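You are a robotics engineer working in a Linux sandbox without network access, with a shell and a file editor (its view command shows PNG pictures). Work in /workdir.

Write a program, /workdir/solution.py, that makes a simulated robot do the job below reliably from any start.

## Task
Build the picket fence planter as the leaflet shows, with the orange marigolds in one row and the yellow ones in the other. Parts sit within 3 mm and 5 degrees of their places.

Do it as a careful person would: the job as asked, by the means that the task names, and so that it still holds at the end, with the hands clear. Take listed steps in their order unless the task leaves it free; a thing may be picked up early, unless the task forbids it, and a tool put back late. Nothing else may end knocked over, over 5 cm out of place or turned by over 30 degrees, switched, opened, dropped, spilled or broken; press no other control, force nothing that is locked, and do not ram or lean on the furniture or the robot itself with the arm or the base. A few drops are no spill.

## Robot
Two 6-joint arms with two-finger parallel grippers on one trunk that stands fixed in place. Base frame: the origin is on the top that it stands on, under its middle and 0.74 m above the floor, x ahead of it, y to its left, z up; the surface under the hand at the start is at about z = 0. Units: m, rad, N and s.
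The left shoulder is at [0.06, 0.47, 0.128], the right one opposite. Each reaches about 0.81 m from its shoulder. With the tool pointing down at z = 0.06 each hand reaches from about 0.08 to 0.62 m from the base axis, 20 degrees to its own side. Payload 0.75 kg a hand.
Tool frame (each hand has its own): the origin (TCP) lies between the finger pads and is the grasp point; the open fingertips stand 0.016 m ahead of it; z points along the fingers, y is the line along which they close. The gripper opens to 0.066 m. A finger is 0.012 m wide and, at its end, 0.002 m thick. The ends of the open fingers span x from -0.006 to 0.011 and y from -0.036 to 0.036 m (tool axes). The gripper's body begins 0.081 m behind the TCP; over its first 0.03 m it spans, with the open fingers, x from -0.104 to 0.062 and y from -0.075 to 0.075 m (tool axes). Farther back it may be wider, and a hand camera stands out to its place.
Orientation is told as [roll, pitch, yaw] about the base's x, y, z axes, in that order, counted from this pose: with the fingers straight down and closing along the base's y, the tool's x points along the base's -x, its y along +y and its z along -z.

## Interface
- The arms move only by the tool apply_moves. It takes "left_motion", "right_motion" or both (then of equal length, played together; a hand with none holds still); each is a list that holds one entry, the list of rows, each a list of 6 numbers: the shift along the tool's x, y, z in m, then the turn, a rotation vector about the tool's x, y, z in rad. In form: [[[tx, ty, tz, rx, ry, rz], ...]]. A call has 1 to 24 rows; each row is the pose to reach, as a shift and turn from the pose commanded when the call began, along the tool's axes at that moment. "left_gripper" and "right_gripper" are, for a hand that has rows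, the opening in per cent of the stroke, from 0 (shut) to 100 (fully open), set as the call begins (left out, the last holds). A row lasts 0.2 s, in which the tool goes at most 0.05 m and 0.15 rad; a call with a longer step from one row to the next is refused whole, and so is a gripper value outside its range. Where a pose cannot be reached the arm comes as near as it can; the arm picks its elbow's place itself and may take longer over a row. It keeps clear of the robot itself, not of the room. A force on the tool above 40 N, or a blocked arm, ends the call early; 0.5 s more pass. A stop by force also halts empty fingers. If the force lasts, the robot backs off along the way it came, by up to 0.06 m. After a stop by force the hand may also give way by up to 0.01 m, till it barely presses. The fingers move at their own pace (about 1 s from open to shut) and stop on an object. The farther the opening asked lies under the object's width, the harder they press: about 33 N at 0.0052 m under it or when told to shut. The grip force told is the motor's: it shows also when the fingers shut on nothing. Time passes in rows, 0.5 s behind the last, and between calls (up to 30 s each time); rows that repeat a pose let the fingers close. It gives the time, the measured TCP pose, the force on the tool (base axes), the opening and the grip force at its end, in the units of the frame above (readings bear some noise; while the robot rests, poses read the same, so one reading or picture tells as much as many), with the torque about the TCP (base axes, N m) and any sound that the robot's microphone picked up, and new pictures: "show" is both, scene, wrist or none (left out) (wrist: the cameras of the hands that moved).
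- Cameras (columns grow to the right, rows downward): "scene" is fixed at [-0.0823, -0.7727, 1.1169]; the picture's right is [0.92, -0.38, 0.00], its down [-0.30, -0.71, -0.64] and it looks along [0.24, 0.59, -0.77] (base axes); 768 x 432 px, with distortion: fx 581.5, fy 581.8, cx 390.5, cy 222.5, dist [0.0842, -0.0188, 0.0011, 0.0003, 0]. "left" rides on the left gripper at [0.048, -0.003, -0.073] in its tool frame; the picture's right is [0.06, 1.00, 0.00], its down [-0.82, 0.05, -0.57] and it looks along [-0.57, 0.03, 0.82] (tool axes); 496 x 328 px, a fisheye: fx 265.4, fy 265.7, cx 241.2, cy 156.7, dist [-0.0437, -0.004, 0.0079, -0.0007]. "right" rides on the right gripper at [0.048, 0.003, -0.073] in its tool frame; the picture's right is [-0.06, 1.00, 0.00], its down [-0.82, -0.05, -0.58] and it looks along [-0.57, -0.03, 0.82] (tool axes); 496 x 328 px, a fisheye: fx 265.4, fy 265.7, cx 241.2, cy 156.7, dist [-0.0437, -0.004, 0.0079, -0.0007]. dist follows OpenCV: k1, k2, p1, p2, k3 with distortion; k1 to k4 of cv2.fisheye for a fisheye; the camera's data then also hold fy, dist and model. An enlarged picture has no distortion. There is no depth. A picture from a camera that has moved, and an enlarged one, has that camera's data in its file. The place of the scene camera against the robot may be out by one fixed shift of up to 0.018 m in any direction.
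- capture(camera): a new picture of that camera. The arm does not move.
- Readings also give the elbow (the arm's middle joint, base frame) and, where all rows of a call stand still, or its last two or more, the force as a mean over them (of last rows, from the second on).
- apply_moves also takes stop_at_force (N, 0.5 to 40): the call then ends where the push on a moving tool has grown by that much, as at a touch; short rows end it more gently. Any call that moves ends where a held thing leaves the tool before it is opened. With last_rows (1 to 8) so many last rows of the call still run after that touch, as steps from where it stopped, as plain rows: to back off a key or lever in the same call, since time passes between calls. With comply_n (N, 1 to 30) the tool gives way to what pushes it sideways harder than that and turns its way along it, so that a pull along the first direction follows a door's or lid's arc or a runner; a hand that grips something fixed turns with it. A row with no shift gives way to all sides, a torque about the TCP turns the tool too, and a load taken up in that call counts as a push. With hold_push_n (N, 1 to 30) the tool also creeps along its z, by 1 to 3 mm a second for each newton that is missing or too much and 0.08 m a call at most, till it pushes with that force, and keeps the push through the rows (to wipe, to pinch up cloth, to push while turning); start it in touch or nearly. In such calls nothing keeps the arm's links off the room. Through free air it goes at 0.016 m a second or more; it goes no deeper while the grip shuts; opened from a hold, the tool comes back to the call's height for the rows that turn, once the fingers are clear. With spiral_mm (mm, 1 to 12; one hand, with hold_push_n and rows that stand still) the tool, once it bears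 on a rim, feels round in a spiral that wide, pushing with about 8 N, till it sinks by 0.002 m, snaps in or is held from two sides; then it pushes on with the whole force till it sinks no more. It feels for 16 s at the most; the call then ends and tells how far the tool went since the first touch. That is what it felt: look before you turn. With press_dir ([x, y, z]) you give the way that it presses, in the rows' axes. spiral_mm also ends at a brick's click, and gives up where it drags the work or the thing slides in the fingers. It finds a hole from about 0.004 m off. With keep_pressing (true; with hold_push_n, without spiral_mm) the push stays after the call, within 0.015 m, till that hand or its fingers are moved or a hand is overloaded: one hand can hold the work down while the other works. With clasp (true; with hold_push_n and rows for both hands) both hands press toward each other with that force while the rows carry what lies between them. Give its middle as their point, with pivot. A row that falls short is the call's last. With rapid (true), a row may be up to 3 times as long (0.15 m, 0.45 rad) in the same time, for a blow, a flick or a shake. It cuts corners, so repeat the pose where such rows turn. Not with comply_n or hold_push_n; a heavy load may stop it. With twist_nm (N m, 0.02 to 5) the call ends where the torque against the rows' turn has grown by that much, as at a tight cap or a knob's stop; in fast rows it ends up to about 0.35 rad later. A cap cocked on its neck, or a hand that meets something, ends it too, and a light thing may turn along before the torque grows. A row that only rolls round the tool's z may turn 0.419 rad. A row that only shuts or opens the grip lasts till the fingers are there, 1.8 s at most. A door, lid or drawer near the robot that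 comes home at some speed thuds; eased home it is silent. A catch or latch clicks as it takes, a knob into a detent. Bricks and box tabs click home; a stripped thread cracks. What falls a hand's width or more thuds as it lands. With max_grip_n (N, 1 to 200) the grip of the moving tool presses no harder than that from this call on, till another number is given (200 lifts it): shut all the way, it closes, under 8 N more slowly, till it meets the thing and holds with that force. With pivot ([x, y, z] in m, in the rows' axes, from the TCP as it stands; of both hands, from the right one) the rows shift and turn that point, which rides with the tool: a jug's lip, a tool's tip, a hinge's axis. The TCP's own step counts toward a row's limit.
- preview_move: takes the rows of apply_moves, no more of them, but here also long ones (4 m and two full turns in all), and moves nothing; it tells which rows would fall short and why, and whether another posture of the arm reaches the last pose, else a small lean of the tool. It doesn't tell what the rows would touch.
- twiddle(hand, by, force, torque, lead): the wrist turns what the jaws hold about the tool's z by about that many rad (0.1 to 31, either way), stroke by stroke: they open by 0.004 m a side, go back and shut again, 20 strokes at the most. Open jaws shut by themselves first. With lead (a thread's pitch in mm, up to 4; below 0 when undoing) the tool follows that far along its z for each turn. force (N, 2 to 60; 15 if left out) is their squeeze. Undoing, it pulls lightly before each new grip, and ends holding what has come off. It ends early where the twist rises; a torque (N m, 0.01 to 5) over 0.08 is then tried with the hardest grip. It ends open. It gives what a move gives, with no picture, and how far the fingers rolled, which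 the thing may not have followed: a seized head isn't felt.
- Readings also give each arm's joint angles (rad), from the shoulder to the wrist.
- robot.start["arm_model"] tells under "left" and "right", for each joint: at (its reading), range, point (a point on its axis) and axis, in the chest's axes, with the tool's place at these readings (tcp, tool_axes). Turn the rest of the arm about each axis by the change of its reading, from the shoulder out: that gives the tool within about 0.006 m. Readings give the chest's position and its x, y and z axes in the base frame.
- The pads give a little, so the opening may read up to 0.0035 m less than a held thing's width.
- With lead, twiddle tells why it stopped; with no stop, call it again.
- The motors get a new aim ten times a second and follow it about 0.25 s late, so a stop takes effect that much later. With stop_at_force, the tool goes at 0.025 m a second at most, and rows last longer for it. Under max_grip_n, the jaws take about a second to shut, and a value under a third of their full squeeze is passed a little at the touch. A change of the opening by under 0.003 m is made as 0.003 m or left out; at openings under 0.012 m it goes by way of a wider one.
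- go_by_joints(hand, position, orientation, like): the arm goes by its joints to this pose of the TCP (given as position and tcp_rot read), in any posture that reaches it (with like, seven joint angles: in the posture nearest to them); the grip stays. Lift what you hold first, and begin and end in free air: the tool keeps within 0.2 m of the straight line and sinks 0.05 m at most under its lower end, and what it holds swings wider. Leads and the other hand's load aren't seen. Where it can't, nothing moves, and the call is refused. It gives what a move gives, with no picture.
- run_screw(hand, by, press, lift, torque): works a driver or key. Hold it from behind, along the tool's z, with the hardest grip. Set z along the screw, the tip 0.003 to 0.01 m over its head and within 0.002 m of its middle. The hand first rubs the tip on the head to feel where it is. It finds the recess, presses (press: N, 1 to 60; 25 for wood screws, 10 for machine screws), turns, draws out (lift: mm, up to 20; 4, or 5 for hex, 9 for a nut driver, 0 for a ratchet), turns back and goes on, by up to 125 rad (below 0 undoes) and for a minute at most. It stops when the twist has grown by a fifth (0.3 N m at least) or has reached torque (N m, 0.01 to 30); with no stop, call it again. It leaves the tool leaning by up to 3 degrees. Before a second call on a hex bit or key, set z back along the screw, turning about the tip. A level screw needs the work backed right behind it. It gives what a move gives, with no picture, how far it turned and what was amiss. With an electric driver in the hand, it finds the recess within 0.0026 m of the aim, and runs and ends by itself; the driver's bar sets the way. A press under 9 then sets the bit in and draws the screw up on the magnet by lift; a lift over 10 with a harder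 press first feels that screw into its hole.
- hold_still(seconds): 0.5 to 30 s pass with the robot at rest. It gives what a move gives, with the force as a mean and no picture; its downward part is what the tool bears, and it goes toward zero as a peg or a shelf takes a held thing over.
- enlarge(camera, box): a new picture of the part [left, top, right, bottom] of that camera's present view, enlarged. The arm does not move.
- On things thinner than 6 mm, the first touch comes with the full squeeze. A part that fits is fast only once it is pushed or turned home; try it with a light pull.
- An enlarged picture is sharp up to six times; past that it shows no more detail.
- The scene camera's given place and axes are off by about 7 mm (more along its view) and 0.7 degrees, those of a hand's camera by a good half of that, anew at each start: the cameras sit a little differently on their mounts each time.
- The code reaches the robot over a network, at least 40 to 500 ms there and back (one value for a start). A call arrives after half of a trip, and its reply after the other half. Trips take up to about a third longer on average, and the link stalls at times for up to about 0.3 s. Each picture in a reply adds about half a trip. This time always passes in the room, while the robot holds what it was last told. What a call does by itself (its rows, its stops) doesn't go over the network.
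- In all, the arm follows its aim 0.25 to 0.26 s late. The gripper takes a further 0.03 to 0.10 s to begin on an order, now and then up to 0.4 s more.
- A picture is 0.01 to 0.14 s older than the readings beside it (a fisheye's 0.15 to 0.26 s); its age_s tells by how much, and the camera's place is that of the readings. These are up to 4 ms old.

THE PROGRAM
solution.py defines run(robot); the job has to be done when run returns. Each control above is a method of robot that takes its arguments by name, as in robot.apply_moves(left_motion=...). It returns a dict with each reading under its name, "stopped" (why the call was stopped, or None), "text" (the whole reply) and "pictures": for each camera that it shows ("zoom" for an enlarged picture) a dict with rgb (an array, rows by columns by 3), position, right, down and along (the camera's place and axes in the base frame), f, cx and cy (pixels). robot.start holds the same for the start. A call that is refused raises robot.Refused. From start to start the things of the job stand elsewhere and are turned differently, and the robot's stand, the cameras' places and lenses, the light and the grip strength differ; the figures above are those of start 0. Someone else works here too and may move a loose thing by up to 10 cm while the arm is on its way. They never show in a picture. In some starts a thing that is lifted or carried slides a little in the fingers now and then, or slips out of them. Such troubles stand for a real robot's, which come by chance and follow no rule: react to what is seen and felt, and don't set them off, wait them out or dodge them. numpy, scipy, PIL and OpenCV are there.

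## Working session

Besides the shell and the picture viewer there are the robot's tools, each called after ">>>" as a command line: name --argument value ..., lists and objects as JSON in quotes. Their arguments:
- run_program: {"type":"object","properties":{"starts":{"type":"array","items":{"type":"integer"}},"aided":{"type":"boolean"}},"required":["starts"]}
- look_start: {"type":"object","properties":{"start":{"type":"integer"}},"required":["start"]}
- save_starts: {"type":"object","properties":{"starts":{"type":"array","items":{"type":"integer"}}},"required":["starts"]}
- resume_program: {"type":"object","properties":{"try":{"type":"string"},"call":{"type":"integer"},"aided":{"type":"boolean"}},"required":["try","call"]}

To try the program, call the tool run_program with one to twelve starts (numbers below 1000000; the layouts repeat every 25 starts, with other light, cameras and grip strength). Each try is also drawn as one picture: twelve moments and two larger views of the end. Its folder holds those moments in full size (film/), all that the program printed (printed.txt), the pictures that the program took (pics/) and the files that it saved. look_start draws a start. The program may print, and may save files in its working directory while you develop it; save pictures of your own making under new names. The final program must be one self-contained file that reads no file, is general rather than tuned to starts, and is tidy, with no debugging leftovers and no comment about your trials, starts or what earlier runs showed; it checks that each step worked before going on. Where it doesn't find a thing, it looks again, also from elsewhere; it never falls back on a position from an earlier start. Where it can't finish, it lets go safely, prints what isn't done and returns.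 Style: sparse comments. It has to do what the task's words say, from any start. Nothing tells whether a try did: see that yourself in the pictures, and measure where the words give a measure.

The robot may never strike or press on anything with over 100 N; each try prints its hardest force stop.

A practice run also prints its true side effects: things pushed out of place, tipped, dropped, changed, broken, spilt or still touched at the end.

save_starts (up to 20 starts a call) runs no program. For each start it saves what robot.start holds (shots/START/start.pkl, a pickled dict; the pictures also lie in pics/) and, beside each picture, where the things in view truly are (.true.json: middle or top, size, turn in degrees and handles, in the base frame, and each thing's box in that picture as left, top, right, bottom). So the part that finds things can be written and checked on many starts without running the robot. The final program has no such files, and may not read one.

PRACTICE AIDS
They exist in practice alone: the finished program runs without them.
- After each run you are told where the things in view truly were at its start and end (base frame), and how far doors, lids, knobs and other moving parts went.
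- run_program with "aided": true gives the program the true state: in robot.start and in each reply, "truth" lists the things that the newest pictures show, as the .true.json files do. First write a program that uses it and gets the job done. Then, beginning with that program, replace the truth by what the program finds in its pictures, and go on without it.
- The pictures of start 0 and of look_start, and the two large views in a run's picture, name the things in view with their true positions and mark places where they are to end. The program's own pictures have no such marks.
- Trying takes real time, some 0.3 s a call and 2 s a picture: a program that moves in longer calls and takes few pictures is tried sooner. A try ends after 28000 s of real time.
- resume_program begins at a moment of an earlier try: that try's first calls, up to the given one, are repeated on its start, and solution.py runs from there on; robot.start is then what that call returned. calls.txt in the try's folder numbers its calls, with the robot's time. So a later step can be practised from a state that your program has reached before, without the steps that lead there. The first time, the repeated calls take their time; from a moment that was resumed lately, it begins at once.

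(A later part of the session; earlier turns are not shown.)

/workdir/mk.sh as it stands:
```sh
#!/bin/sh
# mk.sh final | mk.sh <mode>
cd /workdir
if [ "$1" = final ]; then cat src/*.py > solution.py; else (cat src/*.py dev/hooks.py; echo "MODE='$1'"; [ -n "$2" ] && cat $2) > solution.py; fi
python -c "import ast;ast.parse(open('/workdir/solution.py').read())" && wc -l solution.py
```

```bash
cd /workdir && cat src/h_job.py
```

```text
# ---------------------------------------------------------------- the job

MOST_SETBACKS = 8
OVERVIEW = [(0.30, 0.47, 0.30, 0, -10), (0.44, 0.40, 0.31, 0, 0), (0.42, 0.34, 0.32, 95, -10), (0.40, 0.20, 0.32, 10, 0),
            (0.35, 0.16, 0.33, 75, 10), (0.24, 0.18, 0.33, 40, 0), (0.18, 0.08, 0.30, 15, 0), (0.08, 0.18, 0.32, 10, -15),
            (0.16, 0.24, 0.33, 100, 0), (0.24, 0.38, 0.31, 60, -10)]


class Observer:
    """Moves the hands to look, and keeps the scene up to date."""

    def __init__(self, robot):
        self.scene = Scene(robot)

    def reach(self, arm, q, effort=60):
        route = None if q is None else Room(self.scene, arm).route(q, effort)
        if route:
            arm.travel(route)
        return bool(route)

    def go(self, arm, q):
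        if not self.reach(arm, q, 1000):
            raise Trouble(f"the {arm.name} arm finds no way")

    def park(self, arm):
        """Takes an arm to its own side, after the other one if that is in the way."""
        other = self.scene.other(arm)
        q, other_q = (a.solve(pose((0.3, a.side * 0.47, 0.28), DOWN)) for a in (arm, other))
        if np.abs(q - arm.q).max() > 0.1 and not self.reach(arm, q):
            self.reach(other, other_q, 300)
            self.go(arm, q)

    def view(self, arm, groups, skip, earlier, distance=0.24, zoom=True):
        """Goes to a good place for it and looks at the groups of points."""
        if arm.gap < STROKE - 3 * MM:
            arm.jaws(STROKE)
        if not any(self.reach(arm, q) for q in itertools.islice(vantages(self.scene, arm, groups, skip, earlier, distance), 8)):
            raise Trouble(f"the {arm.name} arm finds no place to look from")
        return self.scene.look(arm, np.vstack(groups) if zoom else None)

    def views(self, arm, thing, count, distance):
        looks = []
        for _ in range(count):
            looks.append(self.view(arm, [thing.points(6 * MM)], [thing], looks, distance))
        return looks

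    def overview(self, arm, stray):
        looks = []
        for station in OVERVIEW:
            for attempt in range(6):
                x, y, z, yaw, pitch = station + rng.normal(size=5) * (0.025, 0.03, 0.015, 20, 6) * (stray or attempt > 0)
                q = arm.solve(pose((x, arm.side * y, z), rot(EZ * -arm.side * yaw * DEG) @ rot(EY * -pitch * DEG) @ DOWN))
                if q is not None and Room(self.scene, arm).posture(q) > 22 * MM and self.reach(arm, q):
                    looks.append(self.scene.look(arm))
                    break
        self.park(arm)
        return looks

    def find_fingers(self, arm):
        tips, fits = Fingertips(arm.gap), []
        for attempt in range(5):
            if attempt:
                self.reach(arm, arm.solve(pose((0.3, arm.side * 0.45, 0.26), rot(EZ * rng.uniform(-1.2, 1.2)) @ DOWN)))
            sight = Sight(arm.picture(place(arm.pose, tips.points * (1, 0.8, 1))), arm.eye, ())
            fits.append(fit_edges([sight], tips, pose(), (4 * MM, 0.004), 12 * MM))
            best = max(fits, key=lambda fit: fit.share)
            if best.share > 0.7 - 0.07 * attempt:
                arm.eye = inv(best.pose) @ arm.eye
                arm.calibrate(arm.errors)
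                return
        raise Trouble(f"the {arm.name} camera does not show the fingers")

    def landmark(self, look, thing, slack=1.0):
        """Finds a thing on the table in one picture; returns the camera's pose in the thing's frame."""
        scene, corners = self.scene, thing.kind.hull.corners
        sight = scene.sight(look, [thing])
        fit = fit_edges([sight], thing.kind.shape, thing.pose, slack * vec(3 * MM, 3 * MM, MM, 0.005, 0.005, 0.025), slack * 8 * MM)
        fit = fit_edges([sight], thing.kind.shape, fit.pose, (2 * MM, 0.01), 0)
        if fit.share < 0.42 or fit.count < 100:
            return None
        if slack == 1 and norm(place(fit.pose, corners) - place(thing.pose, corners), axis=1).max() > 1.2 * MM:
            thing.put(level(fit.pose))
        scene.mark(look, thing, fit)
        scene.adjust()
        return inv(fit.pose) @ sight.camera

    def calibrate(self):
        scene, looks = self.scene, []
        for arm in scene.arms:
            self.park(arm)
        for arm in scene.arms:
            self.find_fingers(arm)
        for attempt in range(3):
            if not (scene.block.known and scene.base.known):
                looks = []
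                for arm in scene.arms:
                    for look in self.overview(arm, attempt > 0):
                        scene.spot_block(look)
                        looks.append(look)
                self.take_stock(looks)
        for arm, holder in zip(scene.arms, scene.holders):
            for thing, count, slack in ((scene.block, 3, 3), (scene.base, 3, 2), (holder, 2, 2)):
                earlier = []
                for _ in range(count * thing.known):
                    earlier.append(self.view(arm, [thing.points(25 * MM)], [thing], earlier))
                    if not (thing is scene.block and scene.spot_block(earlier[-1])):
                        self.landmark(earlier[-1], thing, slack)
            self.park(arm)
        self.take_stock(looks)

    def take_stock(self, looks):
        scene = self.scene
        survey = Survey(scene, looks)
        loose = [t for t in scene.things if not isinstance(t.parent, (Thing, Arm))]
        for thing in loose:
            thing.forget()
        for thing in loose:
            if thing not in scene.flowers:
                survey.find(thing)
            if not thing.known and not thing.kind.grips and thing.last is not None:
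                thing.put(thing.last)
        for kind in (ORANGE, YELLOW):
            survey.find_flowers(kind, 0.15)

    def search(self):
        """Looks for what is lost: around where it was, and then all over the table."""
        scene = self.scene
        free = [arm for arm in scene.arms if not arm.load]
        for thing in scene.things:
            if thing.parent is None and thing.last is not None:
                middle = place(thing.last, thing.kind.hull.middle) * (1, 1, 0)
                area, looks = middle + 0.1 * circle(12) + 0.03 * EZ, []
                arm = min(free, key=lambda a: norm(a.chain.shoulder - middle))
                self.park(scene.other(arm))
                for _ in range(4):
                    looks.append(self.view(arm, [area], [], looks, 0.3, zoom=False))
                if thing in scene.flowers:
                    Survey(scene, looks).find_flowers(thing.kind, 0.4)
                else:
                    Survey(scene, looks).find(thing)
        if not all(thing.known for thing in (scene.base, *scene.parts)) and len(free) == 2:
            for arm in free:
                self.park(arm)
            self.take_stock([look for arm in free for look in self.overview(arm, True)])

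    def refit(self, part, sights, spread, pivot, tries=8):
        """The part's pose near where it is thought to be, or None."""
        guess, fits, back = part.pose, [], inv(part.pose @ pivot)
        for attempt in range(tries):
            fits.append(fit_edges(sights, part.kind.shape, guess, spread, 12 * MM, pivot))
            best = max(fits, key=lambda f: (f.share - 0.012 * norm(untwist(back @ f.pose @ pivot) / spread)) * f.count ** 0.3)
            if attempt and best.share > 0.62:
                break
            guess = part.pose @ pivot @ twist(rng.normal(size=6) * spread * min(1 + attempt, 2.5)) @ inv(pivot)
        latest = fit_edges(sights[-1:], part.kind.shape, best.pose, (0.4 * MM, 0.004), 0)
        return best.pose if best.count > 50 and min(best.share, latest.share if latest.count > 30 else 1) > 0.38 else None

    def locate(self, part, looks):
        flower, upright = part in self.scene.flowers, part.pose[2, 2] > 0.999
        spread = vec(3 * MM, 3 * MM, MM, 0.02, 0.005, 0.02) if upright and not flower else np.repeat([3 * MM, 0.04], 3)
        T = self.refit(part, [self.scene.sight(look, [part]) for look in looks], spread, pose(part.kind.hull.middle))
        if T is None:
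            in_holder = part.parent in self.scene.holders
            (part.parent if in_holder and self.landmark(looks[-1], part.parent) is None else part).forget()
            raise Trouble(f"the {part.kind.name} is not where it was")
        if flower:
            T = pose(T[:3, 3], swing(part.pose[:3, 2], T[:3, 2]) @ part.pose[:3, :3])
        part.put(T, part.parent if isinstance(part.parent, Thing) else None)

    def watch(self, arm, part, looks, move=True):
        """Adds a look at a part and the base to looks, with the camera's pose in the base's frame."""
        scene, earlier = self.scene, [look for look, _ in looks]
        groups = [part.points(6 * MM), scene.base.points(20 * MM)]
        for attempt in range(3):
            earlier.append(self.view(arm, groups, [part, scene.base], earlier, 0.26) if move or attempt
                           else scene.look(arm, np.vstack(groups)))
            anchor = self.landmark(earlier[-1], scene.base)
            if anchor is not None:
                looks.append((earlier[-1], anchor))
                return
        scene.base.forget()
        raise Trouble("the base is not where it was")

    def measure_load(self, holder, looks, slack=1.0):
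        """Refits a held part to looks, each given with the camera's pose in the base's frame, or None."""
        scene, part, sights = self.scene, holder.load, []
        for look, anchor in looks:
            sight = scene.sight(look, [part], None if anchor is None else scene.base.pose @ anchor)
            sights.append(sight._replace(camera=holder.pose @ inv(holder.tool(look.other_q)) @ sight.camera))
        T = self.refit(part, sights, slack * vec(3 * MM, 1.5 * MM, 3 * MM, 0.02, 0.08, 0.03), inv(part.local), int(20 * slack))
        if T is None:
            raise Trouble(f"the {part.kind.name} is not seen in the hand")
        part.put(T, holder)

    def check(self, watcher, part, seat):
        """Measures where a part that was let go has come to rest."""
        scene, looks = self.scene, []
        self.park(scene.other(watcher))
        self.watch(watcher, part, looks, move=False)
        for _ in range(2):
            self.watch(watcher, part, looks)
            sights = [scene.sight(look, [part], scene.base.pose @ anchor) for look, anchor in looks]
            T = self.refit(part, sights, vec(0.7 * MM, 0.7 * MM, 6 * MM, 0.03, 0.03, 0.01), pose(20 * MM * EZ))
            if T is not None:
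                part.put(T, seat.parent)
                if sits(part, seat):
                    return
        if T is None:
            part.forget()
        raise Trouble(f"the {part.kind.name} does not sit in its place")


class Builder(Observer):
    """Takes the parts and puts them in, step by step."""

    def __init__(self, robot):
        super().__init__(robot)
        base, home, slot = self.scene.base, [(-MM, 0)], (POST - PLATE, POST + 5 * MM)
        self.steps = [(BLOCK, [Seat(base, pose(PLATE * EZ), 3 * MM, POST, home)]),
                      (LONG, [Seat(base, flat(0, y * MM, 0, PLATE), *slot, home) for y in (42, -42)]),
                      (SHORT, [Seat(base, flat(x * MM, 0, PI / 2, PLATE), *slot, home) for x in (87, -87)])]
        self.planting = Planting(self.scene)

    def close_on(self, arm, part, grip, turn):
        T = part.pose @ turn @ grip.pose
        if abs(arm.gap - grip.opening) > 3 * MM:
            arm.jaws(grip.opening)
        arm.settle(backed(T, 0.6 * BACK_OFF), within=1.5 * MM, tries=3)
        arm.glide(T, 10 * MM, backed(T, 0.6 * BACK_OFF))
        arm.settle(T, tries=4)
        arm.relax()
        arm.jaws(0, grip.force)
        if not arm.holds(grip):
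            arm.jaws(grip.opening)
            raise Trouble(f"the fingers missed the {part.kind.name}")
        slide = untwist(inv(arm.pose) @ T) * (1, 0, 1, 0, 1, 0)
        part.put(arm.pose @ twist(slide) @ inv(grip.pose), arm)
        arm.load, arm.grip = part, grip

    def let_go(self, arm):
        arm.relax()
        arm.jaws(arm.grip.loose)
        arm.load = None
        arm.withdraw(backed(arm.pose, BACK_OFF))

    def pick_up(self, pick, seats):
        scene, part = self.scene, pick.part
        self.park(scene.other(pick.arm))
        looks = self.views(pick.arm, part, 2, 0.2)
        self.locate(part, looks)
        if any(sits(part, seat) for seat in seats):
            return
        pick = Planner(scene, part.kind, seats, skip=[part]).pick([part])
        if pick is None:
            raise Trouble(f"there is no way to take the {part.kind.name}")
        arm = pick.arm
        self.park(scene.other(arm))
        self.go(arm, arm.solve(backed(part.pose @ pick.turn @ pick.grip.pose, BACK_OFF)))
        self.locate(part, looks + [scene.look(arm, part.points())])
        lift = POST if part.parent in (scene.base, scene.block) else BACK_OFF
        self.close_on(arm, part, pick.grip, pick.turn)
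        arm.withdraw(shifted(arm.pose, lift * EZ))

    def hand_over(self, giver, meeting):
        scene, part, taker = self.scene, giver.load, self.scene.other(giver)
        self.park(taker)
        self.go(giver, meeting.q)
        giver.relax()
        looks = [(look, None) for look in self.views(taker, part, 2, 0.2)]
        self.measure_load(giver, looks)
        self.go(taker, taker.solve(backed(part.pose @ meeting.turn @ meeting.grip.pose, BACK_OFF)))
        self.measure_load(giver, looks + [(scene.look(taker, part.points()), None)], 0.4)
        self.close_on(taker, part, meeting.grip, meeting.turn)
        taker.haven = None
        self.let_go(giver)
        self.park(giver)

    def set_down(self, arm):
        scene, part = self.scene, arm.load
        self.park(scene.other(arm))
        for seat in itertools.islice(clear_seats(scene, arm, part.kind), 60):
            placing = Planner(scene, part.kind, [seat]).placing(arm, arm.grip._replace(pose=inv(part.local)))
            if placing.cost < 1.5:
                T = seat.parent.pose @ placing.local @ inv(part.local)
                if T[2, 2] < -0.6 and self.reach(arm, arm.solve(shifted(T, seat.hover * EZ))):
                    arm.glide(shifted(T, placing.stop * EZ), 8 * MM)
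                    part.put(seat.parent.pose @ placing.local)
                    self.let_go(arm)
                    return
        raise Trouble(f"there is no place to lay the {part.kind.name} down")

    def insert(self, arm, placing):
        scene, part, seat, watcher, looks = self.scene, arm.load, placing.seat, self.scene.other(arm), []

        def above(height):
            return shifted(seat.parent.pose @ placing.local, height * EZ) @ inv(part.local)

        self.park(watcher)
        self.go(arm, arm.solve(above(seat.hover)))
        arm.settle(above(seat.hover), tries=2)
        for _ in range(2):
            self.watch(watcher, part, looks)
        self.measure_load(arm, looks)
        arm.glide(above(seat.entry + 7 * MM), 10 * MM)
        self.watch(watcher, part, looks, move=False)
        self.measure_load(arm, looks, 0.4)
        feet, height = place(part.local, part.kind.hull.feet), seat.entry + MM
        arm.settle(above(height + 2 * MM), feet, 0.7 * MM, 12)
        arm.settle(above(height), feet, 0.7 * MM, 3)
        while height > placing.stop:
            height = max(placing.stop, height - np.clip(seat.entry + 2 * MM - height, 3 * MM, 8 * MM))
            arm.steer(above(height), free=False)
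            lag = arm.miss(above(height), feet)[:, 2].mean()
            if lag > (7 * MM if height + lag > seat.entry - 5 * MM else 25 * MM):
                arm.glide(above(seat.hover), start=above(height + lag), free=False)
                raise Trouble(f"the {part.kind.name} does not go in")
        for push in (0, 4, 10, 18):
            if arm.miss(above(height), feet)[:, 2].mean() > 2.5 * MM:
                arm.steer(above(height - push * MM), free=False)
        part.put(seat.parent.pose @ placing.local, seat.parent)
        self.let_go(arm)
        scene.base.put(scene.base.pose)
        self.check(watcher, part, seat)

    def deliver(self, arm, seats):
        part = arm.load
        planner, held = Planner(self.scene, part.kind, seats), arm.grip._replace(pose=inv(part.local))
        best = planner.placing(arm, held)
        for more in range(2):
            if best.cost > (more + 1) * (HAND_OVER + 1):
                best = min(best, planner.hand_over(arm, held, more), key=lambda way: way.cost)
        if best.cost == np.inf:
            self.set_down(arm)
        elif isinstance(best, Meeting):
            self.hand_over(arm, best)
        else:
            self.insert(arm, best)

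    def loose(self, kind):
        seats = next((seats for step, seats in self.steps if step is kind), self.planting.seats)
        return [part for part in self.scene.parts if part.kind is kind and part.known
                and not any(sits(part, seat) for seat in seats)]

    def due(self):
        """The kind of part that the leaflet asks for next and its seats; None when all is built."""
        for kind, seats in self.steps:
            empty = [seat for seat in seats
                     if not any(part.kind is kind and part.known and sits(part, seat) for part in self.scene.parts)]
            if empty:
                return kind, empty
        return self.planting.next()

    def in_the_way(self):
        """Flowers that lie where the planter will stand, or that it would shut in."""
        scene = self.scene
        coming = [(shape, scene.base.pose) for shape in (FENCE, BLOOMS)]
        for flower in self.loose(ORANGE) + self.loose(YELLOW):
            planner = Planner(scene, flower.kind, coming=coming)
            if (FENCE.distance(place(inv(scene.base.pose), flower.points(3 * MM))).min() < 3 * MM
                    or not any(pick.cost < 2 for arm in scene.arms for pick in planner.picks(flower, arm))
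                    and norm(flower.points().mean(axis=0) - scene.base.pose[:3, 3]) < 0.2):
                yield flower

    def move_aside(self, flowers):
        """Lays the first of the flowers that can be taken on a free part of the table."""
        for flower in flowers:
            pick = Planner(self.scene, flower.kind).pick([flower])
            if pick:
                self.pick_up(pick, ())
                self.set_down(flower.parent)
                return True
        return False

    def advance(self):
        """Does the next piece of work; tells whether there was any."""
        scene = self.scene
        if not (scene.base.known and scene.block.known):
            raise Trouble("the base or the stem block is not found")
        if self.due() is None:
            return False
        kind, seats = self.due()
        for arm in scene.arms:
            if arm.load:
                self.deliver(arm, seats) if arm.load.kind is kind else self.set_down(arm)
                return True
        if kind is BLOCK and self.move_aside(self.in_the_way()):
            return True
        parts = self.loose(kind)
        if not parts:
            raise Trouble(f"no {kind.name} is found")
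        pick = Planner(scene, kind, seats, skip=parts).pick(parts)
        if pick:
            self.pick_up(pick, seats)
        elif not self.move_aside(flower for flower in self.loose(ORANGE) + self.loose(YELLOW) for part in parts
                                 if kind.hull.distance(place(inv(part.pose), flower.points())).min() < 40 * MM):
            raise Trouble(f"there is no way to take a {kind.name}")
        return True

    def recover(self):
        """Brings the hands into free air, finds out what they still hold and looks for what is lost."""
        scene = self.scene
        for arm in scene.arms:
            if arm.load and arm.load.parent is not arm:
                self.let_go(arm)
            elif arm.load:
                arm.jaws(0, arm.grip.force)
                if not arm.holds(arm.grip) and arm.gap < 2 * MM:
                    arm.load.forget()
                    arm.load = None
        for arm in sorted(scene.arms, key=lambda a: a.load is not None):
            haven, arm.haven = arm.haven, None
            if haven is not None and norm(haven[:3, 3] - arm.pose[:3, 3]) > 8 * MM:
                arm.glide(haven, free=False)
            if arm.adrift:
                self.park(arm)
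                arm.realign()
        if not all(thing.known for thing in (scene.base, *scene.parts)):
            self.search()

    def build(self):
        self.calibrate()
        setbacks, troubled = 0, True
        for _ in range(150):
            try:
                if troubled:
                    self.recover()
                troubled = False
                if not self.advance():
                    return
            except Trouble as trouble:
                print("Trying again:", trouble)
                setbacks, troubled = setbacks + 1, True
                if setbacks > MOST_SETBACKS:
                    break
        raise Trouble("too many setbacks")

    def leave(self):
        for arm in self.scene.arms:
            if arm.load:
                self.set_down(arm)
        for arm in self.scene.arms:
            self.park(arm)


def run(robot):
    builder = Builder(robot)
    for work in (builder.build, builder.leave):
        try:
            work()
        except Trouble as trouble:
            print("Not done:", trouble)
```

```bash
cd /workdir && ./mk.sh full && mkdir -p old/src3 && cp src/*.py old/src3/ && cat lg.sh && cat dev/ed.py && nproc && free -g
```

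```text
1926 solution.py
#!/bin/sh
# lg.sh run start from to [all]
if [ -n "$5" ]; then P='^$'; else P='steer\|  mark'; fi
awk -v a=$3 -v b=$4 '$1>=a && $1<=b' /workdir/runs/$1_start$2/dbg.txt | grep -v "$P" | sed 's/ marigold//; s/  */ /g; s/\[ /[/g; s/cpu 0\.[0-9]//' | cut -c1-170
def sub(f,a,b,n=1):
    f='/workdir/'+f;s=open(f).read();assert a in s,(f,a);open(f,'w').write(s.replace(a,b) if n==0 else s.replace(a,b,n))
def between(f,a,b,new):
    f='/workdir/'+f;s=open(f).read();i=s.index(a);j=s.index(b,i) if b else len(s);open(f,'w').write(s[:i]+new+s[j:])
A,B,C,D,E,F,G,H,K='src/a_geom.py src/b_vision.py src/c_parts.py src/d_arm.py src/e_scene.py src/f_motion.py src/g_plan.py src/h_job.py dev/hooks.py'.split()
2
               total        used        free      shared  buff/cache   available
Mem:               3           0           3           0           0           3
Swap:              0           0           0
```

>>> run_program --starts '[37,38,39,40,41,42,43,44,45,47,48,49]'

```text
start 37: the program ran to its end; ended at 1246 s after 815 calls; force stops 0; side effects: none; picture: runs/019_start37/film.png
truly, at the start (base frame, m): planter base middle [0.4, -0.15, 0.035], turned -90.0 degrees; stem block middle [0.28, -0.136, 0.018], turned -92.0 degrees; long fence panel middle [0.424, 0.2, 0.043], turned -85.0 degrees; long fence panel middle [0.48, 0.205, 0.043], turned -85.0 degrees; short fence panel middle [0.308, -0.468, 0.043], turned -96.0 degrees; short fence panel middle [0.364, -0.474, 0.043], turned -96.0 degrees; plastic marigold middle [0.227, 0.095, 0.012], turned 116.0 degrees; plastic marigold middle [0.498, -0.1, 0.016], turned 67.0 degrees; plastic marigold middle [0.514, 0.014, 0.011], turned 70.0 degrees; plastic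 marigold middle [0.147, -0.181, 0.011], turned -158.0 degrees; plastic marigold middle [0.533, -0.427, 0.011], turned 89.0 degrees; plastic marigold middle [0.372, -0.266, 0.01], turned 108.0 degrees; flower stand middle [0.345, 0.015, 0.02], turned 0.0 degrees; flower stand middle [0.337, -0.318, 0.02], turned -1.0 degrees; long panel holder middle [0.452, 0.203, 0.01], turned -85.0 degrees; short panel holder middle [0.336, -0.471, 0.01], turned -96.0 degrees
truly, at the end (base frame, m): planter base middle [0.401, -0.151, 0.035], turned -90.0 degrees; stem block middle [0.401, -0.151, 0.03], turned 91.0 degrees; long fence panel middle [0.444, -0.151, 0.047], turned -90.0 degrees; long fence panel middle [0.359, -0.151, 0.047], turned -90.0 degrees; short fence panel middle [0.402, -0.237, 0.047], turned 0.0 degrees; short fence panel middle [0.401, -0.063, 0.047], turned -180.0 degrees; plastic marigold middle [0.384, -0.09, 0.067], turned -10.0 degrees; plastic marigold middle [0.421, -0.161, 0.082], turned 176.0 degrees; plastic marigold middle [0.381, -0.137, 0.067], turned 55.0 degrees; plastic marigold middle [0.422, -0.211, 0.082], turned 61.0 degrees; plastic marigold middle [0.386, -0.187, 0.067], turned 66.0 degrees; plastic marigold middle [0.421, -0.115, 0.082], turned 127.0 degrees; short panel holder middle [0.339, -0.471, 0.01], turned -96.0 degrees; flower stand middle [0.337, -0.318, 0.02], turned -1.0 degrees; long panel holder middle [0.45, 0.203, 0.01], turned -85.0 degrees
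Trying again: the orange marigold is not where it was

start 38: the program ran to its end; ended at 1259 s after 751 calls; force stops 0; side effects: none; picture: runs/019_start38/film.png
truly, at the start (base frame, m): planter base middle [0.313, -0.066, 0.035], turned -90.0 degrees; stem block middle [0.191, -0.032, 0.018], turned -101.0 degrees; long fence panel middle [0.28, 0.258, 0.043], turned -90.0 degrees; long fence panel middle [0.336, 0.259, 0.043], turned -90.0 degrees; short fence panel middle [0.212, -0.307, 0.043], turned -107.0 degrees; short fence panel middle [0.265, -0.324, 0.043], turned -107.0 degrees; plastic marigold middle [0.435, 0.152, 0.011], turned -140.0 degrees; plastic marigold middle [0.172, 0.326, 0.011], turned 7.0 degrees; plastic marigold middle [0.033, 0.11, 0.011], turned 83.0 degrees; plastic marigold middle [0.171, -0.159, 0.01], turned -51.0 degrees; plastic marigold middle [0.098, -0.092, 0.011], turned 172.0 degrees; plastic marigold middle [0.407, -0.087, 0.018], turned 109.0 degrees; flower stand middle [0.245, -0.215, 0.02], turned 0.0 degrees; flower stand middle [0.245, 0.115, 0.02], turned 0.0 degrees; long panel holder middle [0.308, 0.258, 0.01], turned -90.0 degrees; short panel holder middle [0.238, -0.315, 0.01], turned -107.0 degrees
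truly, at the end (base frame, m): planter base middle [0.314, -0.066, 0.035], turned -90.0 degrees; stem block middle [0.315, -0.066, 0.03], turned 90.0 degrees; long fence panel middle [0.356, -0.066, 0.047], turned 90.0 degrees; long fence panel middle [0.272, -0.066, 0.047], turned -90.0 degrees; short fence panel middle [0.314, -0.153, 0.047], turned 180.0 degrees; short fence panel middle [0.314, 0.022, 0.047], turned 0.0 degrees; plastic marigold middle [0.296, -0.005, 0.067], turned 24.0 degrees; plastic marigold middle [0.335, -0.081, 0.082], turned 62.0 degrees; plastic marigold middle [0.297, -0.105, 0.067], turned 46.0 degrees; plastic marigold middle [0.33, -0.031, 0.082], turned 54.0 degrees; plastic marigold middle [0.296, -0.055, 0.067], turned 123.0 degrees; plastic marigold middle [0.333, -0.131, 0.082], turned -72.0 degrees; short panel holder middle [0.241, -0.316, 0.01], turned -107.0 degrees; long panel holder middle [0.307, 0.259, 0.01], turned -89.0 degrees; flower stand middle [0.245, -0.215, 0.02], turned 0.0 degrees; stock carton middle [0.62, -0.57, 0.055], turned -93.0 degrees

start 39: the program ran to its end; ended at 969 s after 555 calls; force stops 0; side effects: none; picture: runs/019_start39/film.png
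truly, at the start (base frame, m): planter base middle [0.404, -0.039, 0.035], turned -153.0 degrees; stem block middle [0.203, -0.006, 0.018], turned -90.0 degrees; long fence panel middle [0.387, 0.292, 0.043], turned -103.0 degrees; long fence panel middle [0.442, 0.28, 0.043], turned -103.0 degrees; short fence panel middle [0.352, -0.304, 0.043], turned -85.0 degrees; short fence panel middle [0.407, -0.299, 0.043], turned -85.0 degrees; plastic marigold middle [0.097, -0.151, 0.011], turned -80.0 degrees; plastic marigold middle [0.27, 0.188, 0.01], turned 131.0 degrees; plastic marigold middle [0.408, 0.151, 0.011], turned 38.0 degrees; plastic marigold middle [0.221, -0.337, 0.01], turned -44.0 degrees; plastic marigold middle [0.128, -0.278, 0.012], turned -102.0 degrees; plastic marigold middle [0.376, -0.18, 0.011], turned -103.0 degrees; flower stand middle [0.311, 0.111, 0.02], turned 0.0 degrees; flower stand middle [0.295, -0.215, 0.02], turned 0.0 degrees; short panel holder middle [0.379, -0.301, 0.01], turned -85.0 degrees; long panel holder middle [0.415, 0.286, 0.01], turned -103.0 degrees
truly, at the end (base frame, m): planter base middle [0.379, -0.026, 0.035], turned -153.0 degrees; stem block middle [0.38, -0.026, 0.03], turned -153.0 degrees; long fence panel middle [0.36, 0.011, 0.047], turned -153.0 degrees; long fence panel middle [0.397, -0.063, 0.047], turned -153.0 degrees; short fence panel middle [0.457, 0.014, 0.047], turned 117.0 degrees; short fence panel middle [0.301, -0.065, 0.047], turned 117.0 degrees; plastic marigold middle [0.097, -0.151, 0.011], turned -80.0 degrees; plastic marigold middle [0.376, -0.049, 0.082], turned -42.0 degrees; plastic marigold middle [0.408, 0.151, 0.011], turned 38.0 degrees; plastic marigold middle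 [0.335, -0.07, 0.082], turned 103.0 degrees; plastic marigold middle [0.129, -0.275, 0.011], turned -102.0 degrees; plastic marigold middle [0.376, -0.18, 0.011], turned -103.0 degrees; short panel holder middle [0.381, -0.301, 0.01], turned -86.0 degrees; long panel holder middle [0.417, 0.285, 0.01], turned -103.0 degrees; flower stand middle [0.295, -0.215, 0.02], turned 0.0 degrees; stock carton middle [0.67, -0.57, 0.055], turned -93.0 degrees
Trying again: the base is not where it was
Trying again: there is no way to take a orange marigold
Trying again: there is no way to take a orange marigold
Trying again: there is no way to take a orange marigold
Trying again: there is no way to take a orange marigold
Trying again: there is no way to take a orange marigold
Trying again: there is no way to take a orange marigold
Trying again: there is no way to take a orange marigold
Trying again: there is no way to take a orange marigold
Not done: too many setbacks

start 40: the program ran to its end; ended at 1347 s after 806 calls; force stops 0; side effects: none; picture: runs/019_start40/film.png
truly, at the start (base frame, m): planter base middle [0.423, -0.162, 0.035], turned -3.0 degrees; stem block middle [0.228, -0.149, 0.018], turned 85.0 degrees; long fence panel middle [0.428, 0.23, 0.043], turned -98.0 degrees; long fence panel middle [0.484, 0.222, 0.043], turned -98.0 degrees; short fence panel middle [0.356, -0.379, 0.043], turned -102.0 degrees; short fence panel middle [0.411, -0.39, 0.043], turned -102.0 degrees; plastic marigold middle [0.339, 0.189, 0.012], turned -179.0 degrees; plastic marigold middle [0.459, -0.014, 0.011], turned 169.0 degrees; plastic marigold middle [0.376, 0.002, 0.011], turned -39.0 degrees; plastic marigold middle [0.053,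 -0.184, 0.01], turned 0.0 degrees; plastic marigold middle [0.238, -0.357, 0.011], turned -102.0 degrees; plastic marigold middle [0.243, -0.45, 0.01], turned -158.0 degrees; flower stand middle [0.295, 0.065, 0.02], turned 0.0 degrees; flower stand middle [0.295, -0.265, 0.02], turned 0.0 degrees; long panel holder middle [0.456, 0.226, 0.01], turned -98.0 degrees; short panel holder middle [0.384, -0.385, 0.01], turned -102.0 degrees
truly, at the end (base frame, m): planter base middle [0.43, -0.155, 0.035], turned -4.0 degrees; stem block middle [0.431, -0.154, 0.03], turned 177.0 degrees; long fence panel middle [0.428, -0.196, 0.047], turned 176.0 degrees; long fence panel middle [0.432, -0.113, 0.047], turned 176.0 degrees; short fence panel middle [0.344, -0.148, 0.047], turned -93.0 degrees; short fence panel middle [0.518, -0.16, 0.047], turned 86.0 degrees; plastic marigold middle [0.393, -0.137, 0.067], turned -4.0 degrees; plastic marigold middle [0.464, -0.176, 0.082], turned -165.0 degrees; plastic marigold middle [0.494, -0.138, 0.067], turned 24.0 degrees; plastic marigold middle [0.415, -0.173, 0.082], turned 154.0 degrees; plastic marigold middle [0.446, -0.139, 0.067], turned -150.0 degrees; plastic marigold middle [0.365, -0.171, 0.082], turned 105.0 degrees; short panel holder middle [0.389, -0.386, 0.01], turned -101.0 degrees; flower stand middle [0.295, -0.265, 0.02], turned 0.0 degrees; long panel holder middle [0.455, 0.226, 0.01], turned -99.0 degrees
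Trying again: the short panel does not go in

start 41: the program ran to its end; ended at 1301 s after 767 calls; force stops 0; side effects: none; picture: runs/019_start41/film.png
truly, at the start (base frame, m): planter base middle [0.384, -0.107, 0.035], turned 97.0 degrees; stem block middle [0.243, -0.123, 0.018], turned -95.0 degrees; long fence panel middle [0.335, 0.193, 0.043], turned -94.0 degrees; long fence panel middle [0.39, 0.189, 0.043], turned -94.0 degrees; short fence panel middle [0.251, -0.376, 0.043], turned -59.0 degrees; short fence panel middle [0.3, -0.348, 0.043], turned -59.0 degrees; plastic marigold middle [0.101, 0.158, 0.011], turned 104.0 degrees; plastic marigold middle [0.5, 0.116, 0.01], turned -21.0 degrees; plastic marigold middle [0.504, 0.17, 0.011], turned -110.0 degrees; plastic marigold middle [0.446, -0.344, 0.01], turned -4.0 degrees; plastic marigold middle [0.108, -0.082, 0.011], turned -48.0 degrees; plastic marigold middle [0.327, -0.53, 0.01], turned -147.0 degrees; flower stand middle [0.295, 0.065, 0.02], turned 0.0 degrees; flower stand middle [0.295, -0.265, 0.02], turned 0.0 degrees; long panel holder middle [0.362, 0.191, 0.01], turned -94.0 degrees; short panel holder middle [0.276, -0.362, 0.01], turned -59.0 degrees
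truly, at the end (base frame, m): planter base middle [0.386, -0.107, 0.035], turned 98.0 degrees; stem block middle [0.386, -0.106, 0.03], turned 99.0 degrees; long fence panel middle [0.345, -0.113, 0.047], turned -82.0 degrees; long fence panel middle [0.428, -0.102, 0.047], turned -82.0 degrees; short fence panel middle [0.374, -0.02, 0.047], turned -172.0 degrees; short fence panel middle [0.398, -0.193, 0.047], turned 8.0 degrees; plastic marigold middle [0.358, -0.049, 0.067], turned 4.0 degrees; plastic marigold middle [0.401, -0.069, 0.082], turned -81.0 degrees; plastic marigold middle [0.368, -0.095, 0.067], turned -135.0 degrees; plastic marigold middle [0.409, -0.164, 0.082], turned 172.0 degrees; plastic marigold middle [0.376, -0.145, 0.067], turned 136.0 degrees; plastic marigold middle [0.407, -0.113, 0.082], turned 129.0 degrees; short panel holder middle [0.278, -0.361, 0.01], turned -59.0 degrees; flower stand middle [0.295, -0.265, 0.02], turned 0.0 degrees; long panel holder middle [0.362, 0.191, 0.01], turned -94.0 degrees
Trying again: the yellow marigold is not where it was

start 42: the program ran to its end; ended at 1485 s after 794 calls; force stops 0; side effects: none; picture: runs/019_start42/film.png
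truly, at the start (base frame, m): planter base middle [0.44, -0.046, 0.035], turned -134.0 degrees; stem block middle [0.273, -0.036, 0.018], turned 84.0 degrees; long fence panel middle [0.434, 0.26, 0.043], turned -60.0 degrees; long fence panel middle [0.483, 0.288, 0.043], turned -60.0 degrees; short fence panel middle [0.372, -0.33, 0.043], turned -90.0 degrees; short fence panel middle [0.428, -0.33, 0.043], turned -90.0 degrees; plastic marigold middle [0.162, -0.073, 0.011], turned -169.0 degrees; plastic marigold middle [0.317, 0.191, 0.011], turned -119.0 degrees; plastic marigold middle [0.328, 0.314, 0.011], turned -86.0 degrees; plastic marigold middle [0.268, -0.31, 0.01], turned -161.0 degrees; plastic marigold middle [0.58, -0.313, 0.011], turned -111.0 degrees; plastic marigold middle [0.177, -0.297, 0.01], turned -141.0 degrees; flower stand middle [0.345, 0.115, 0.02], turned 0.0 degrees; flower stand middle [0.345, -0.215, 0.02], turned 0.0 degrees; short panel holder middle [0.4, -0.33, 0.01], turned -90.0 degrees; long panel holder middle [0.458, 0.274, 0.01], turned -60.0 degrees
truly, at the end (base frame, m): planter base middle [0.444, -0.044, 0.035], turned -134.0 degrees; stem block middle [0.445, -0.044, 0.03], turned 45.0 degrees; long fence panel middle [0.475, -0.074, 0.047], turned -135.0 degrees; long fence panel middle [0.414, -0.015, 0.047], turned -134.0 degrees; short fence panel middle [0.505, 0.018, 0.047], turned -44.0 degrees; short fence panel middle [0.383, -0.107, 0.047], turned 136.0 degrees; plastic marigold middle [0.409, -0.058, 0.067], turned 51.0 degrees; plastic marigold middle [0.417, -0.1, 0.082], turned 62.0 degrees; plastic marigold middle [0.479, 0.013, 0.067], turned 87.0 degrees; plastic marigold middle [0.484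, -0.025, 0.082], turned 97.0 degrees; plastic marigold middle [0.444, -0.023, 0.067], turned 52.0 degrees; plastic marigold middle [0.452, -0.065, 0.082], turned 80.0 degrees; short panel holder middle [0.4, -0.33, 0.01], turned -90.0 degrees; flower stand middle [0.345, -0.215, 0.02], turned 0.0 degrees; long panel holder middle [0.456, 0.272, 0.01], turned -61.0 degrees; flower stand middle [0.345, 0.115, 0.02], turned 0.0 degrees

start 43: the program ran to its end; ended at 1380 s after 832 calls; force stops 0; side effects: none; picture: runs/019_start43/film.png
truly, at the start (base frame, m): planter base middle [0.436, -0.074, 0.035], turned 174.0 degrees; stem block middle [0.234, -0.038, 0.018], turned -74.0 degrees; long fence panel middle [0.455, 0.261, 0.043], turned -80.0 degrees; long fence panel middle [0.51, 0.271, 0.043], turned -80.0 degrees; short fence panel middle [0.372, -0.33, 0.043], turned -90.0 degrees; short fence panel middle [0.428, -0.33, 0.043], turned -90.0 degrees; plastic marigold middle [0.458, 0.074, 0.011], turned -84.0 degrees; plastic marigold middle [0.179, 0.148, 0.011], turned 36.0 degrees; plastic marigold middle [0.334, 0.282, 0.011], turned -118.0 degrees; plastic marigold middle [0.194, -0.276, 0.01], turned -76.0 degrees; plastic marigold middle [0.462, -0.261, 0.011], turned -90.0 degrees; plastic marigold middle [0.466, -0.455, 0.011], turned -65.0 degrees; flower stand middle [0.345, 0.115, 0.02], turned 0.0 degrees; flower stand middle [0.345, -0.215, 0.02], turned 0.0 degrees; long panel holder middle [0.482, 0.266, 0.01], turned -80.0 degrees; short panel holder middle [0.4, -0.33, 0.01], turned -90.0 degrees
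truly, at the end (base frame, m): planter base middle [0.439, -0.073, 0.035], turned 174.0 degrees; stem block middle [0.44, -0.073, 0.03], turned 173.0 degrees; long fence panel middle [0.435, -0.114, 0.047], turned 174.0 degrees; long fence panel middle [0.443, -0.032, 0.047], turned -6.0 degrees; short fence panel middle [0.526, -0.083, 0.047], turned 84.0 degrees; short fence panel middle [0.352, -0.063, 0.047], turned 84.0 degrees; plastic marigold middle [0.406, -0.053, 0.067], turned -54.0 degrees; plastic marigold middle [0.373, -0.08, 0.082], turned 50.0 degrees; plastic marigold middle [0.505, -0.065, 0.067], turned -1.0 degrees; plastic marigold middle [0.477, -0.093, 0.082], turned 173.0 degrees; plastic marigold middle [0.452, -0.059, 0.067], turned -101.0 degrees; plastic marigold middle [0.428, -0.087, 0.082], turned 173.0 degrees; short panel holder middle [0.402, -0.33, 0.01], turned -90.0 degrees; flower stand middle [0.345, -0.215, 0.02], turned 0.0 degrees; long panel holder middle [0.482, 0.266, 0.01], turned -80.0 degrees; flower stand middle [0.345, 0.115, 0.02], turned 0.0 degrees
Trying again: the right arm stopped: stopped in row 5 (right hand): the held thing left the tool; the commanded pose is now the measured one

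start 44: the program ran to its end; ended at 630 s after 351 calls; force stops 0; side effects: none; picture: runs/019_start44/film.png
truly, at the start (base frame, m): planter base middle [0.408, -0.088, 0.035], turned 144.0 degrees; stem block middle [0.149, -0.165, 0.018], turned -136.0 degrees; long fence panel middle [0.322, 0.228, 0.043], turned -89.0 degrees; long fence panel middle [0.378, 0.229, 0.043], turned -89.0 degrees; short fence panel middle [0.242, -0.405, 0.043], turned -82.0 degrees; short fence panel middle [0.298, -0.398, 0.043], turned -82.0 degrees; plastic marigold middle [0.536, 0.211, 0.012], turned 86.0 degrees; plastic marigold middle [0.177, -0.034, 0.01], turned 80.0 degrees; plastic marigold middle [0.239, 0.159, 0.011], turned 163.0 degrees; plastic marigold middle [0.468, -0.264, 0.01], turned 10.0 degrees; plastic marigold middle [0.445, -0.449, 0.011], turned -34.0 degrees; plastic marigold middle [0.394, -0.288, 0.01], turned 0.0 degrees; flower stand middle [0.295, 0.065, 0.02], turned 0.0 degrees; flower stand middle [0.279, -0.281, 0.02], turned 0.0 degrees; long panel holder middle [0.35, 0.229, 0.01], turned -89.0 degrees; leaflet middle [0.651, -0.147, 0.133], turned -89.0 degrees
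truly, at the end (base frame, m): planter base middle [0.408, -0.089, 0.035], turned 144.0 degrees; stem block middle [0.408, -0.088, 0.03], turned 144.0 degrees; long fence panel middle [0.433, -0.055, 0.047], turned -36.0 degrees; long fence panel middle [0.407, 0.236, 0.018], turned -89.0 degrees; short fence panel middle [0.242, -0.405, 0.043], turned -82.0 degrees; short fence panel middle [0.298, -0.398, 0.043], turned -82.0 degrees; plastic marigold middle [0.537, 0.214, 0.011], turned 86.0 degrees; plastic marigold middle [0.177, -0.034, 0.01], turned 80.0 degrees; plastic marigold middle [0.239, 0.159, 0.011], turned 163.0 degrees; plastic marigold middle [0.468, -0.264, 0.01], turned 10.0 degrees; plastic marigold middle [0.445, -0.449, 0.011], turned -34.0 degrees; plastic marigold middle [0.394, -0.288, 0.01], turned 0.0 degrees; short panel holder middle [0.27, -0.401, 0.01], turned -82.0 degrees; flower stand middle [0.279, -0.281, 0.02], turned 0.0 degrees; long panel holder middle [0.349, 0.229, 0.01], turned -89.0 degrees
Trying again: the stem block is not where it was
Trying again: the left arm stopped: stopped in row 1 (left hand): the held thing left the tool; the commanded pose is now the measured one
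Trying again: no long panel is found
Trying again: there is no way to take a long panel
Trying again: there is no way to take a long panel
Trying again: there is no way to take a long panel
Trying again: there is no way to take a long panel
Trying again: there is no way to take a long panel
Trying again: there is no way to take a long panel
Not done: too many setbacks

start 45: the program ran to its end; ended at 1157 s after 751 calls; force stops 0; side effects: none; picture: runs/019_start45/film.png
truly, at the start (base frame, m): planter base middle [0.282, -0.049, 0.035], turned -94.0 degrees; stem block middle [0.175, -0.05, 0.018], turned -90.0 degrees; long fence panel middle [0.332, 0.277, 0.043], turned -77.0 degrees; long fence panel middle [0.386, 0.29, 0.043], turned -77.0 degrees; short fence panel middle [0.372, -0.325, 0.043], turned -69.0 degrees; short fence panel middle [0.424, -0.305, 0.043], turned -69.0 degrees; plastic marigold middle [0.229, 0.293, 0.011], turned -1.0 degrees; plastic marigold middle [0.176, 0.269, 0.01], turned 32.0 degrees; plastic marigold middle [0.055, 0.205, 0.012], turned 77.0 degrees; plastic marigold middle [0.097, -0.27, 0.01], turned 48.0 degrees; plastic marigold middle [0.036, -0.115, 0.011], turned 71.0 degrees; plastic marigold middle [0.399, -0.145, 0.01], turned -1.0 degrees; flower stand middle [0.198, 0.101, 0.02], turned -3.0 degrees; long panel holder middle [0.359, 0.284, 0.01], turned -77.0 degrees; flower stand middle [0.207, -0.239, 0.02], turned 5.0 degrees; leaflet middle [0.573, 0.042, 0.133], turned -95.0 degrees
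truly, at the end (base frame, m): planter base middle [0.325, -0.095, 0.035], turned -94.0 degrees; stem block middle [0.325, -0.094, 0.03], turned -93.0 degrees; long fence panel middle [0.366, -0.097, 0.047], turned -93.0 degrees; long fence panel middle [0.282, -0.092, 0.047], turned -94.0 degrees; short fence panel middle [0.32, -0.181, 0.047], turned 176.0 degrees; short fence panel middle [0.33, -0.007, 0.047], turned 176.0 degrees; plastic marigold middle [0.31, -0.033, 0.067], turned -3.0 degrees; plastic marigold middle [0.342, -0.055, 0.082], turned -50.0 degrees; plastic marigold middle [0.31, -0.079, 0.067], turned 81.0 degrees; plastic marigold middle [0.345, -0.105, 0.082], turned 105.0 degrees; plastic marigold middle [0.307, -0.132, 0.067], turned 95.0 degrees; plastic marigold middle [0.342, -0.155, 0.082], turned -161.0 degrees; short panel holder middle [0.4, -0.315, 0.01], turned -69.0 degrees; long panel holder middle [0.359, 0.284, 0.01], turned -77.0 degrees; flower stand middle [0.207, -0.239, 0.02], turned 5.0 degrees; stock carton middle [0.62, -0.57, 0.055], turned -93.0 degrees
Trying again: the base is not where it was
Trying again: the yellow marigold does not go in

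start 47: the program ran to its end; ended at 1300 s after 759 calls; force stops 0; side effects: none; picture: runs/019_start47/film.png
truly, at the start (base frame, m): planter base middle [0.359, -0.012, 0.035], turned -100.0 degrees; stem block middle [0.231, 0.001, 0.018], turned -93.0 degrees; long fence panel middle [0.404, 0.318, 0.043], turned -65.0 degrees; long fence panel middle [0.454, 0.342, 0.043], turned -65.0 degrees; short fence panel middle [0.322, -0.28, 0.043], turned -90.0 degrees; short fence panel middle [0.378, -0.28, 0.043], turned -90.0 degrees; plastic marigold middle [0.453, 0.178, 0.012], turned 67.0 degrees; plastic marigold middle [0.268, 0.342, 0.01], turned -162.0 degrees; plastic marigold middle [0.103, 0.229, 0.011], turned -40.0 degrees; plastic marigold middle [0.216, -0.325, 0.011], turned -125.0 degrees; plastic marigold middle [0.11, -0.053, 0.011], turned 109.0 degrees; plastic marigold middle [0.482, -0.288, 0.011], turned -14.0 degrees; flower stand middle [0.295, 0.165, 0.02], turned 0.0 degrees; flower stand middle [0.295, -0.165, 0.02], turned 0.0 degrees; short panel holder middle [0.35, -0.28, 0.01], turned -90.0 degrees; long panel holder middle [0.429, 0.33, 0.01], turned -65.0 degrees
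truly, at the end (base frame, m): planter base middle [0.36, -0.013, 0.035], turned -100.0 degrees; stem block middle [0.361, -0.014, 0.03], turned -99.0 degrees; long fence panel middle [0.402, -0.021, 0.047], turned -100.0 degrees; long fence panel middle [0.319, -0.006, 0.047], turned -100.0 degrees; short fence panel middle [0.376, 0.072, 0.047], turned 170.0 degrees; short fence panel middle [0.346, -0.098, 0.047], turned 170.0 degrees; plastic marigold middle [0.339, -0.05, 0.067], turned 49.0 degrees; plastic marigold middle [0.379, -0.026, 0.082], turned 99.0 degrees; plastic marigold middle [0.347, -0.001, 0.067], turned 93.0 degrees; plastic marigold middle [0.387, 0.022, 0.082], turned 80.0 degrees; plastic marigold middle [0.351, 0.052, 0.067], turned -60.0 degrees; plastic marigold middle [0.37, -0.081, 0.082], turned -144.0 degrees; long panel holder middle [0.428, 0.33, 0.01], turned -65.0 degrees; short panel holder middle [0.351, -0.28, 0.01], turned -90.0 degrees; flower stand middle [0.295, -0.165, 0.02], turned 0.0 degrees; flower stand middle [0.295, 0.165, 0.02], turned 0.0 degrees

start 48: the program ran to its end; ended at 1341 s after 706 calls; force stops 0; side effects: none; picture: runs/019_start48/film.png
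truly, at the start (base frame, m): planter base middle [0.438, -0.046, 0.035], turned 179.0 degrees; stem block middle [0.215, -0.068, 0.018], turned -21.0 degrees; long fence panel middle [0.403, 0.334, 0.043], turned -51.0 degrees; long fence panel middle [0.447, 0.369, 0.043], turned -51.0 degrees; short fence panel middle [0.234, -0.269, 0.043], turned -97.0 degrees; short fence panel middle [0.29, -0.276, 0.043], turned -97.0 degrees; plastic marigold middle [0.279, 0.062, 0.011], turned -60.0 degrees; plastic marigold middle [0.184, 0.274, 0.011], turned -129.0 degrees; plastic marigold middle [0.251, 0.17, 0.051], turned 56.0 degrees; plastic marigold middle [0.442, -0.189, 0.01], turned -172.0 degrees; plastic marigold middle [0.435, -0.258, 0.011], turned -10.0 degrees; plastic marigold middle [0.435, -0.406, 0.011], turned -45.0 degrees; flower stand middle [0.306, 0.172, 0.02], turned -3.0 degrees; flower stand middle [0.295, -0.165, 0.02], turned 0.0 degrees; long panel holder middle [0.425, 0.351, 0.01], turned -51.0 degrees; short panel holder middle [0.262, -0.273, 0.01], turned -97.0 degrees
truly, at the end (base frame, m): planter base middle [0.44, -0.047, 0.035], turned 179.0 degrees; stem block middle [0.44, -0.046, 0.03], turned -1.0 degrees; long fence panel middle [0.439, -0.089, 0.047], turned -2.0 degrees; long fence panel middle [0.441, -0.005, 0.047], turned -1.0 degrees; short fence panel middle [0.353, -0.044, 0.047], turned -91.0 degrees; short fence panel middle [0.527, -0.049, 0.047], turned -92.0 degrees; plastic marigold middle [0.129, 0.127, 0.011], turned 0.0 degrees; plastic marigold middle [0.48, -0.067, 0.082], turned -16.0 degrees; plastic marigold middle [0.251, 0.17, 0.051], turned 56.0 degrees; plastic marigold middle [0.375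, -0.065, 0.082], turned 0.0 degrees; plastic marigold middle [0.435, -0.258, 0.011], turned -10.0 degrees; plastic marigold middle [0.425, -0.061, 0.082], turned 163.0 degrees; long panel holder middle [0.424, 0.351, 0.01], turned -51.0 degrees; short panel holder middle [0.264, -0.273, 0.01], turned -97.0 degrees; flower stand middle [0.306, 0.172, 0.02], turned -3.0 degrees; flower stand middle [0.295, -0.165, 0.02], turned 0.0 degrees
Trying again: the orange marigold is not seen in the hand
Trying again: the orange marigold is not seen in the hand
Trying again: the orange marigold is not seen in the hand
Trying again: the orange marigold is not seen in the hand
Trying again: the orange marigold is not seen in the hand
Trying again: the orange marigold is not seen in the hand
Trying again: the orange marigold is not seen in the hand
Trying again: the orange marigold is not seen in the hand
Trying again: the yellow marigold is not seen in the hand
Not done: too many setbacks

start 49: the program ran to its end; ended at 1223 s after 802 calls; force stops 0; side effects: none; picture: runs/019_start49/film.png
truly, at the start (base frame, m): planter base middle [0.329, -0.146, 0.035], turned 134.0 degrees; stem block middle [0.164, -0.139, 0.018], turned -82.0 degrees; long fence panel middle [0.341, 0.184, 0.043], turned -58.0 degrees; long fence panel middle [0.389, 0.214, 0.043], turned -58.0 degrees; short fence panel middle [0.218, -0.419, 0.043], turned -102.0 degrees; short fence panel middle [0.272, -0.431, 0.043], turned -102.0 degrees; plastic marigold middle [0.198, 0.247, 0.011], turned -129.0 degrees; plastic marigold middle [0.381, 0.091, 0.018], turned -36.0 degrees; plastic marigold middle [0.132, 0.118, 0.012], turned 150.0 degrees; plastic marigold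 middle [0.054, -0.166, 0.011], turned -14.0 degrees; plastic marigold middle [0.481, -0.457, 0.011], turned -108.0 degrees; plastic marigold middle [0.052, -0.263, 0.011], turned 152.0 degrees; long panel holder middle [0.365, 0.199, 0.01], turned -58.0 degrees; leaflet middle [0.565, -0.152, 0.133], turned -87.0 degrees; flower stand middle [0.245, 0.015, 0.02], turned 0.0 degrees; flower stand middle [0.245, -0.315, 0.02], turned 0.0 degrees
truly, at the end (base frame, m): planter base middle [0.331, -0.146, 0.035], turned 134.0 degrees; stem block middle [0.332, -0.147, 0.03], turned 134.0 degrees; long fence panel middle [0.301, -0.176, 0.047], turned -46.0 degrees; long fence panel middle [0.361, -0.117, 0.047], turned -46.0 degrees; short fence panel middle [0.392, -0.208, 0.047], turned 43.0 degrees; short fence panel middle [0.271, -0.083, 0.047], turned -136.0 degrees; plastic marigold middle [0.277, -0.115, 0.067], turned 45.0 degrees; plastic marigold middle [0.353, -0.14, 0.082], turned -169.0 degrees; plastic marigold middle [0.407, -0.482, 0.011], turned 84.0 degrees; plastic marigold middle [0.384, -0.18, 0.082], turned 73.0 degrees; plastic marigold middle [0.313, -0.15, 0.067], turned 100.0 degrees; plastic marigold middle [0.322, -0.107, 0.082], turned 61.0 degrees; short panel holder middle [0.249, -0.425, 0.01], turned -102.0 degrees; flower stand middle [0.245, -0.315, 0.02], turned 0.0 degrees; long panel holder middle [0.364, 0.199, 0.01], turned -57.0 degrees; stock carton middle [0.62, -0.67, 0.055], turned -93.0 degrees
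Trying again: the long panel does not go in
Trying again: the yellow marigold is not seen in the hand
Trying again: the yellow marigold is not seen in the hand
Trying again: the yellow marigold is not seen in the hand
Trying again: the yellow marigold is not seen in the hand
Trying again: the yellow marigold is not seen in the hand
Trying again: the yellow marigold is not seen in the hand
Trying again: the yellow marigold is not seen in the hand
Trying again: the yellow marigold is not seen in the hand
Not done: too many setbacks
```

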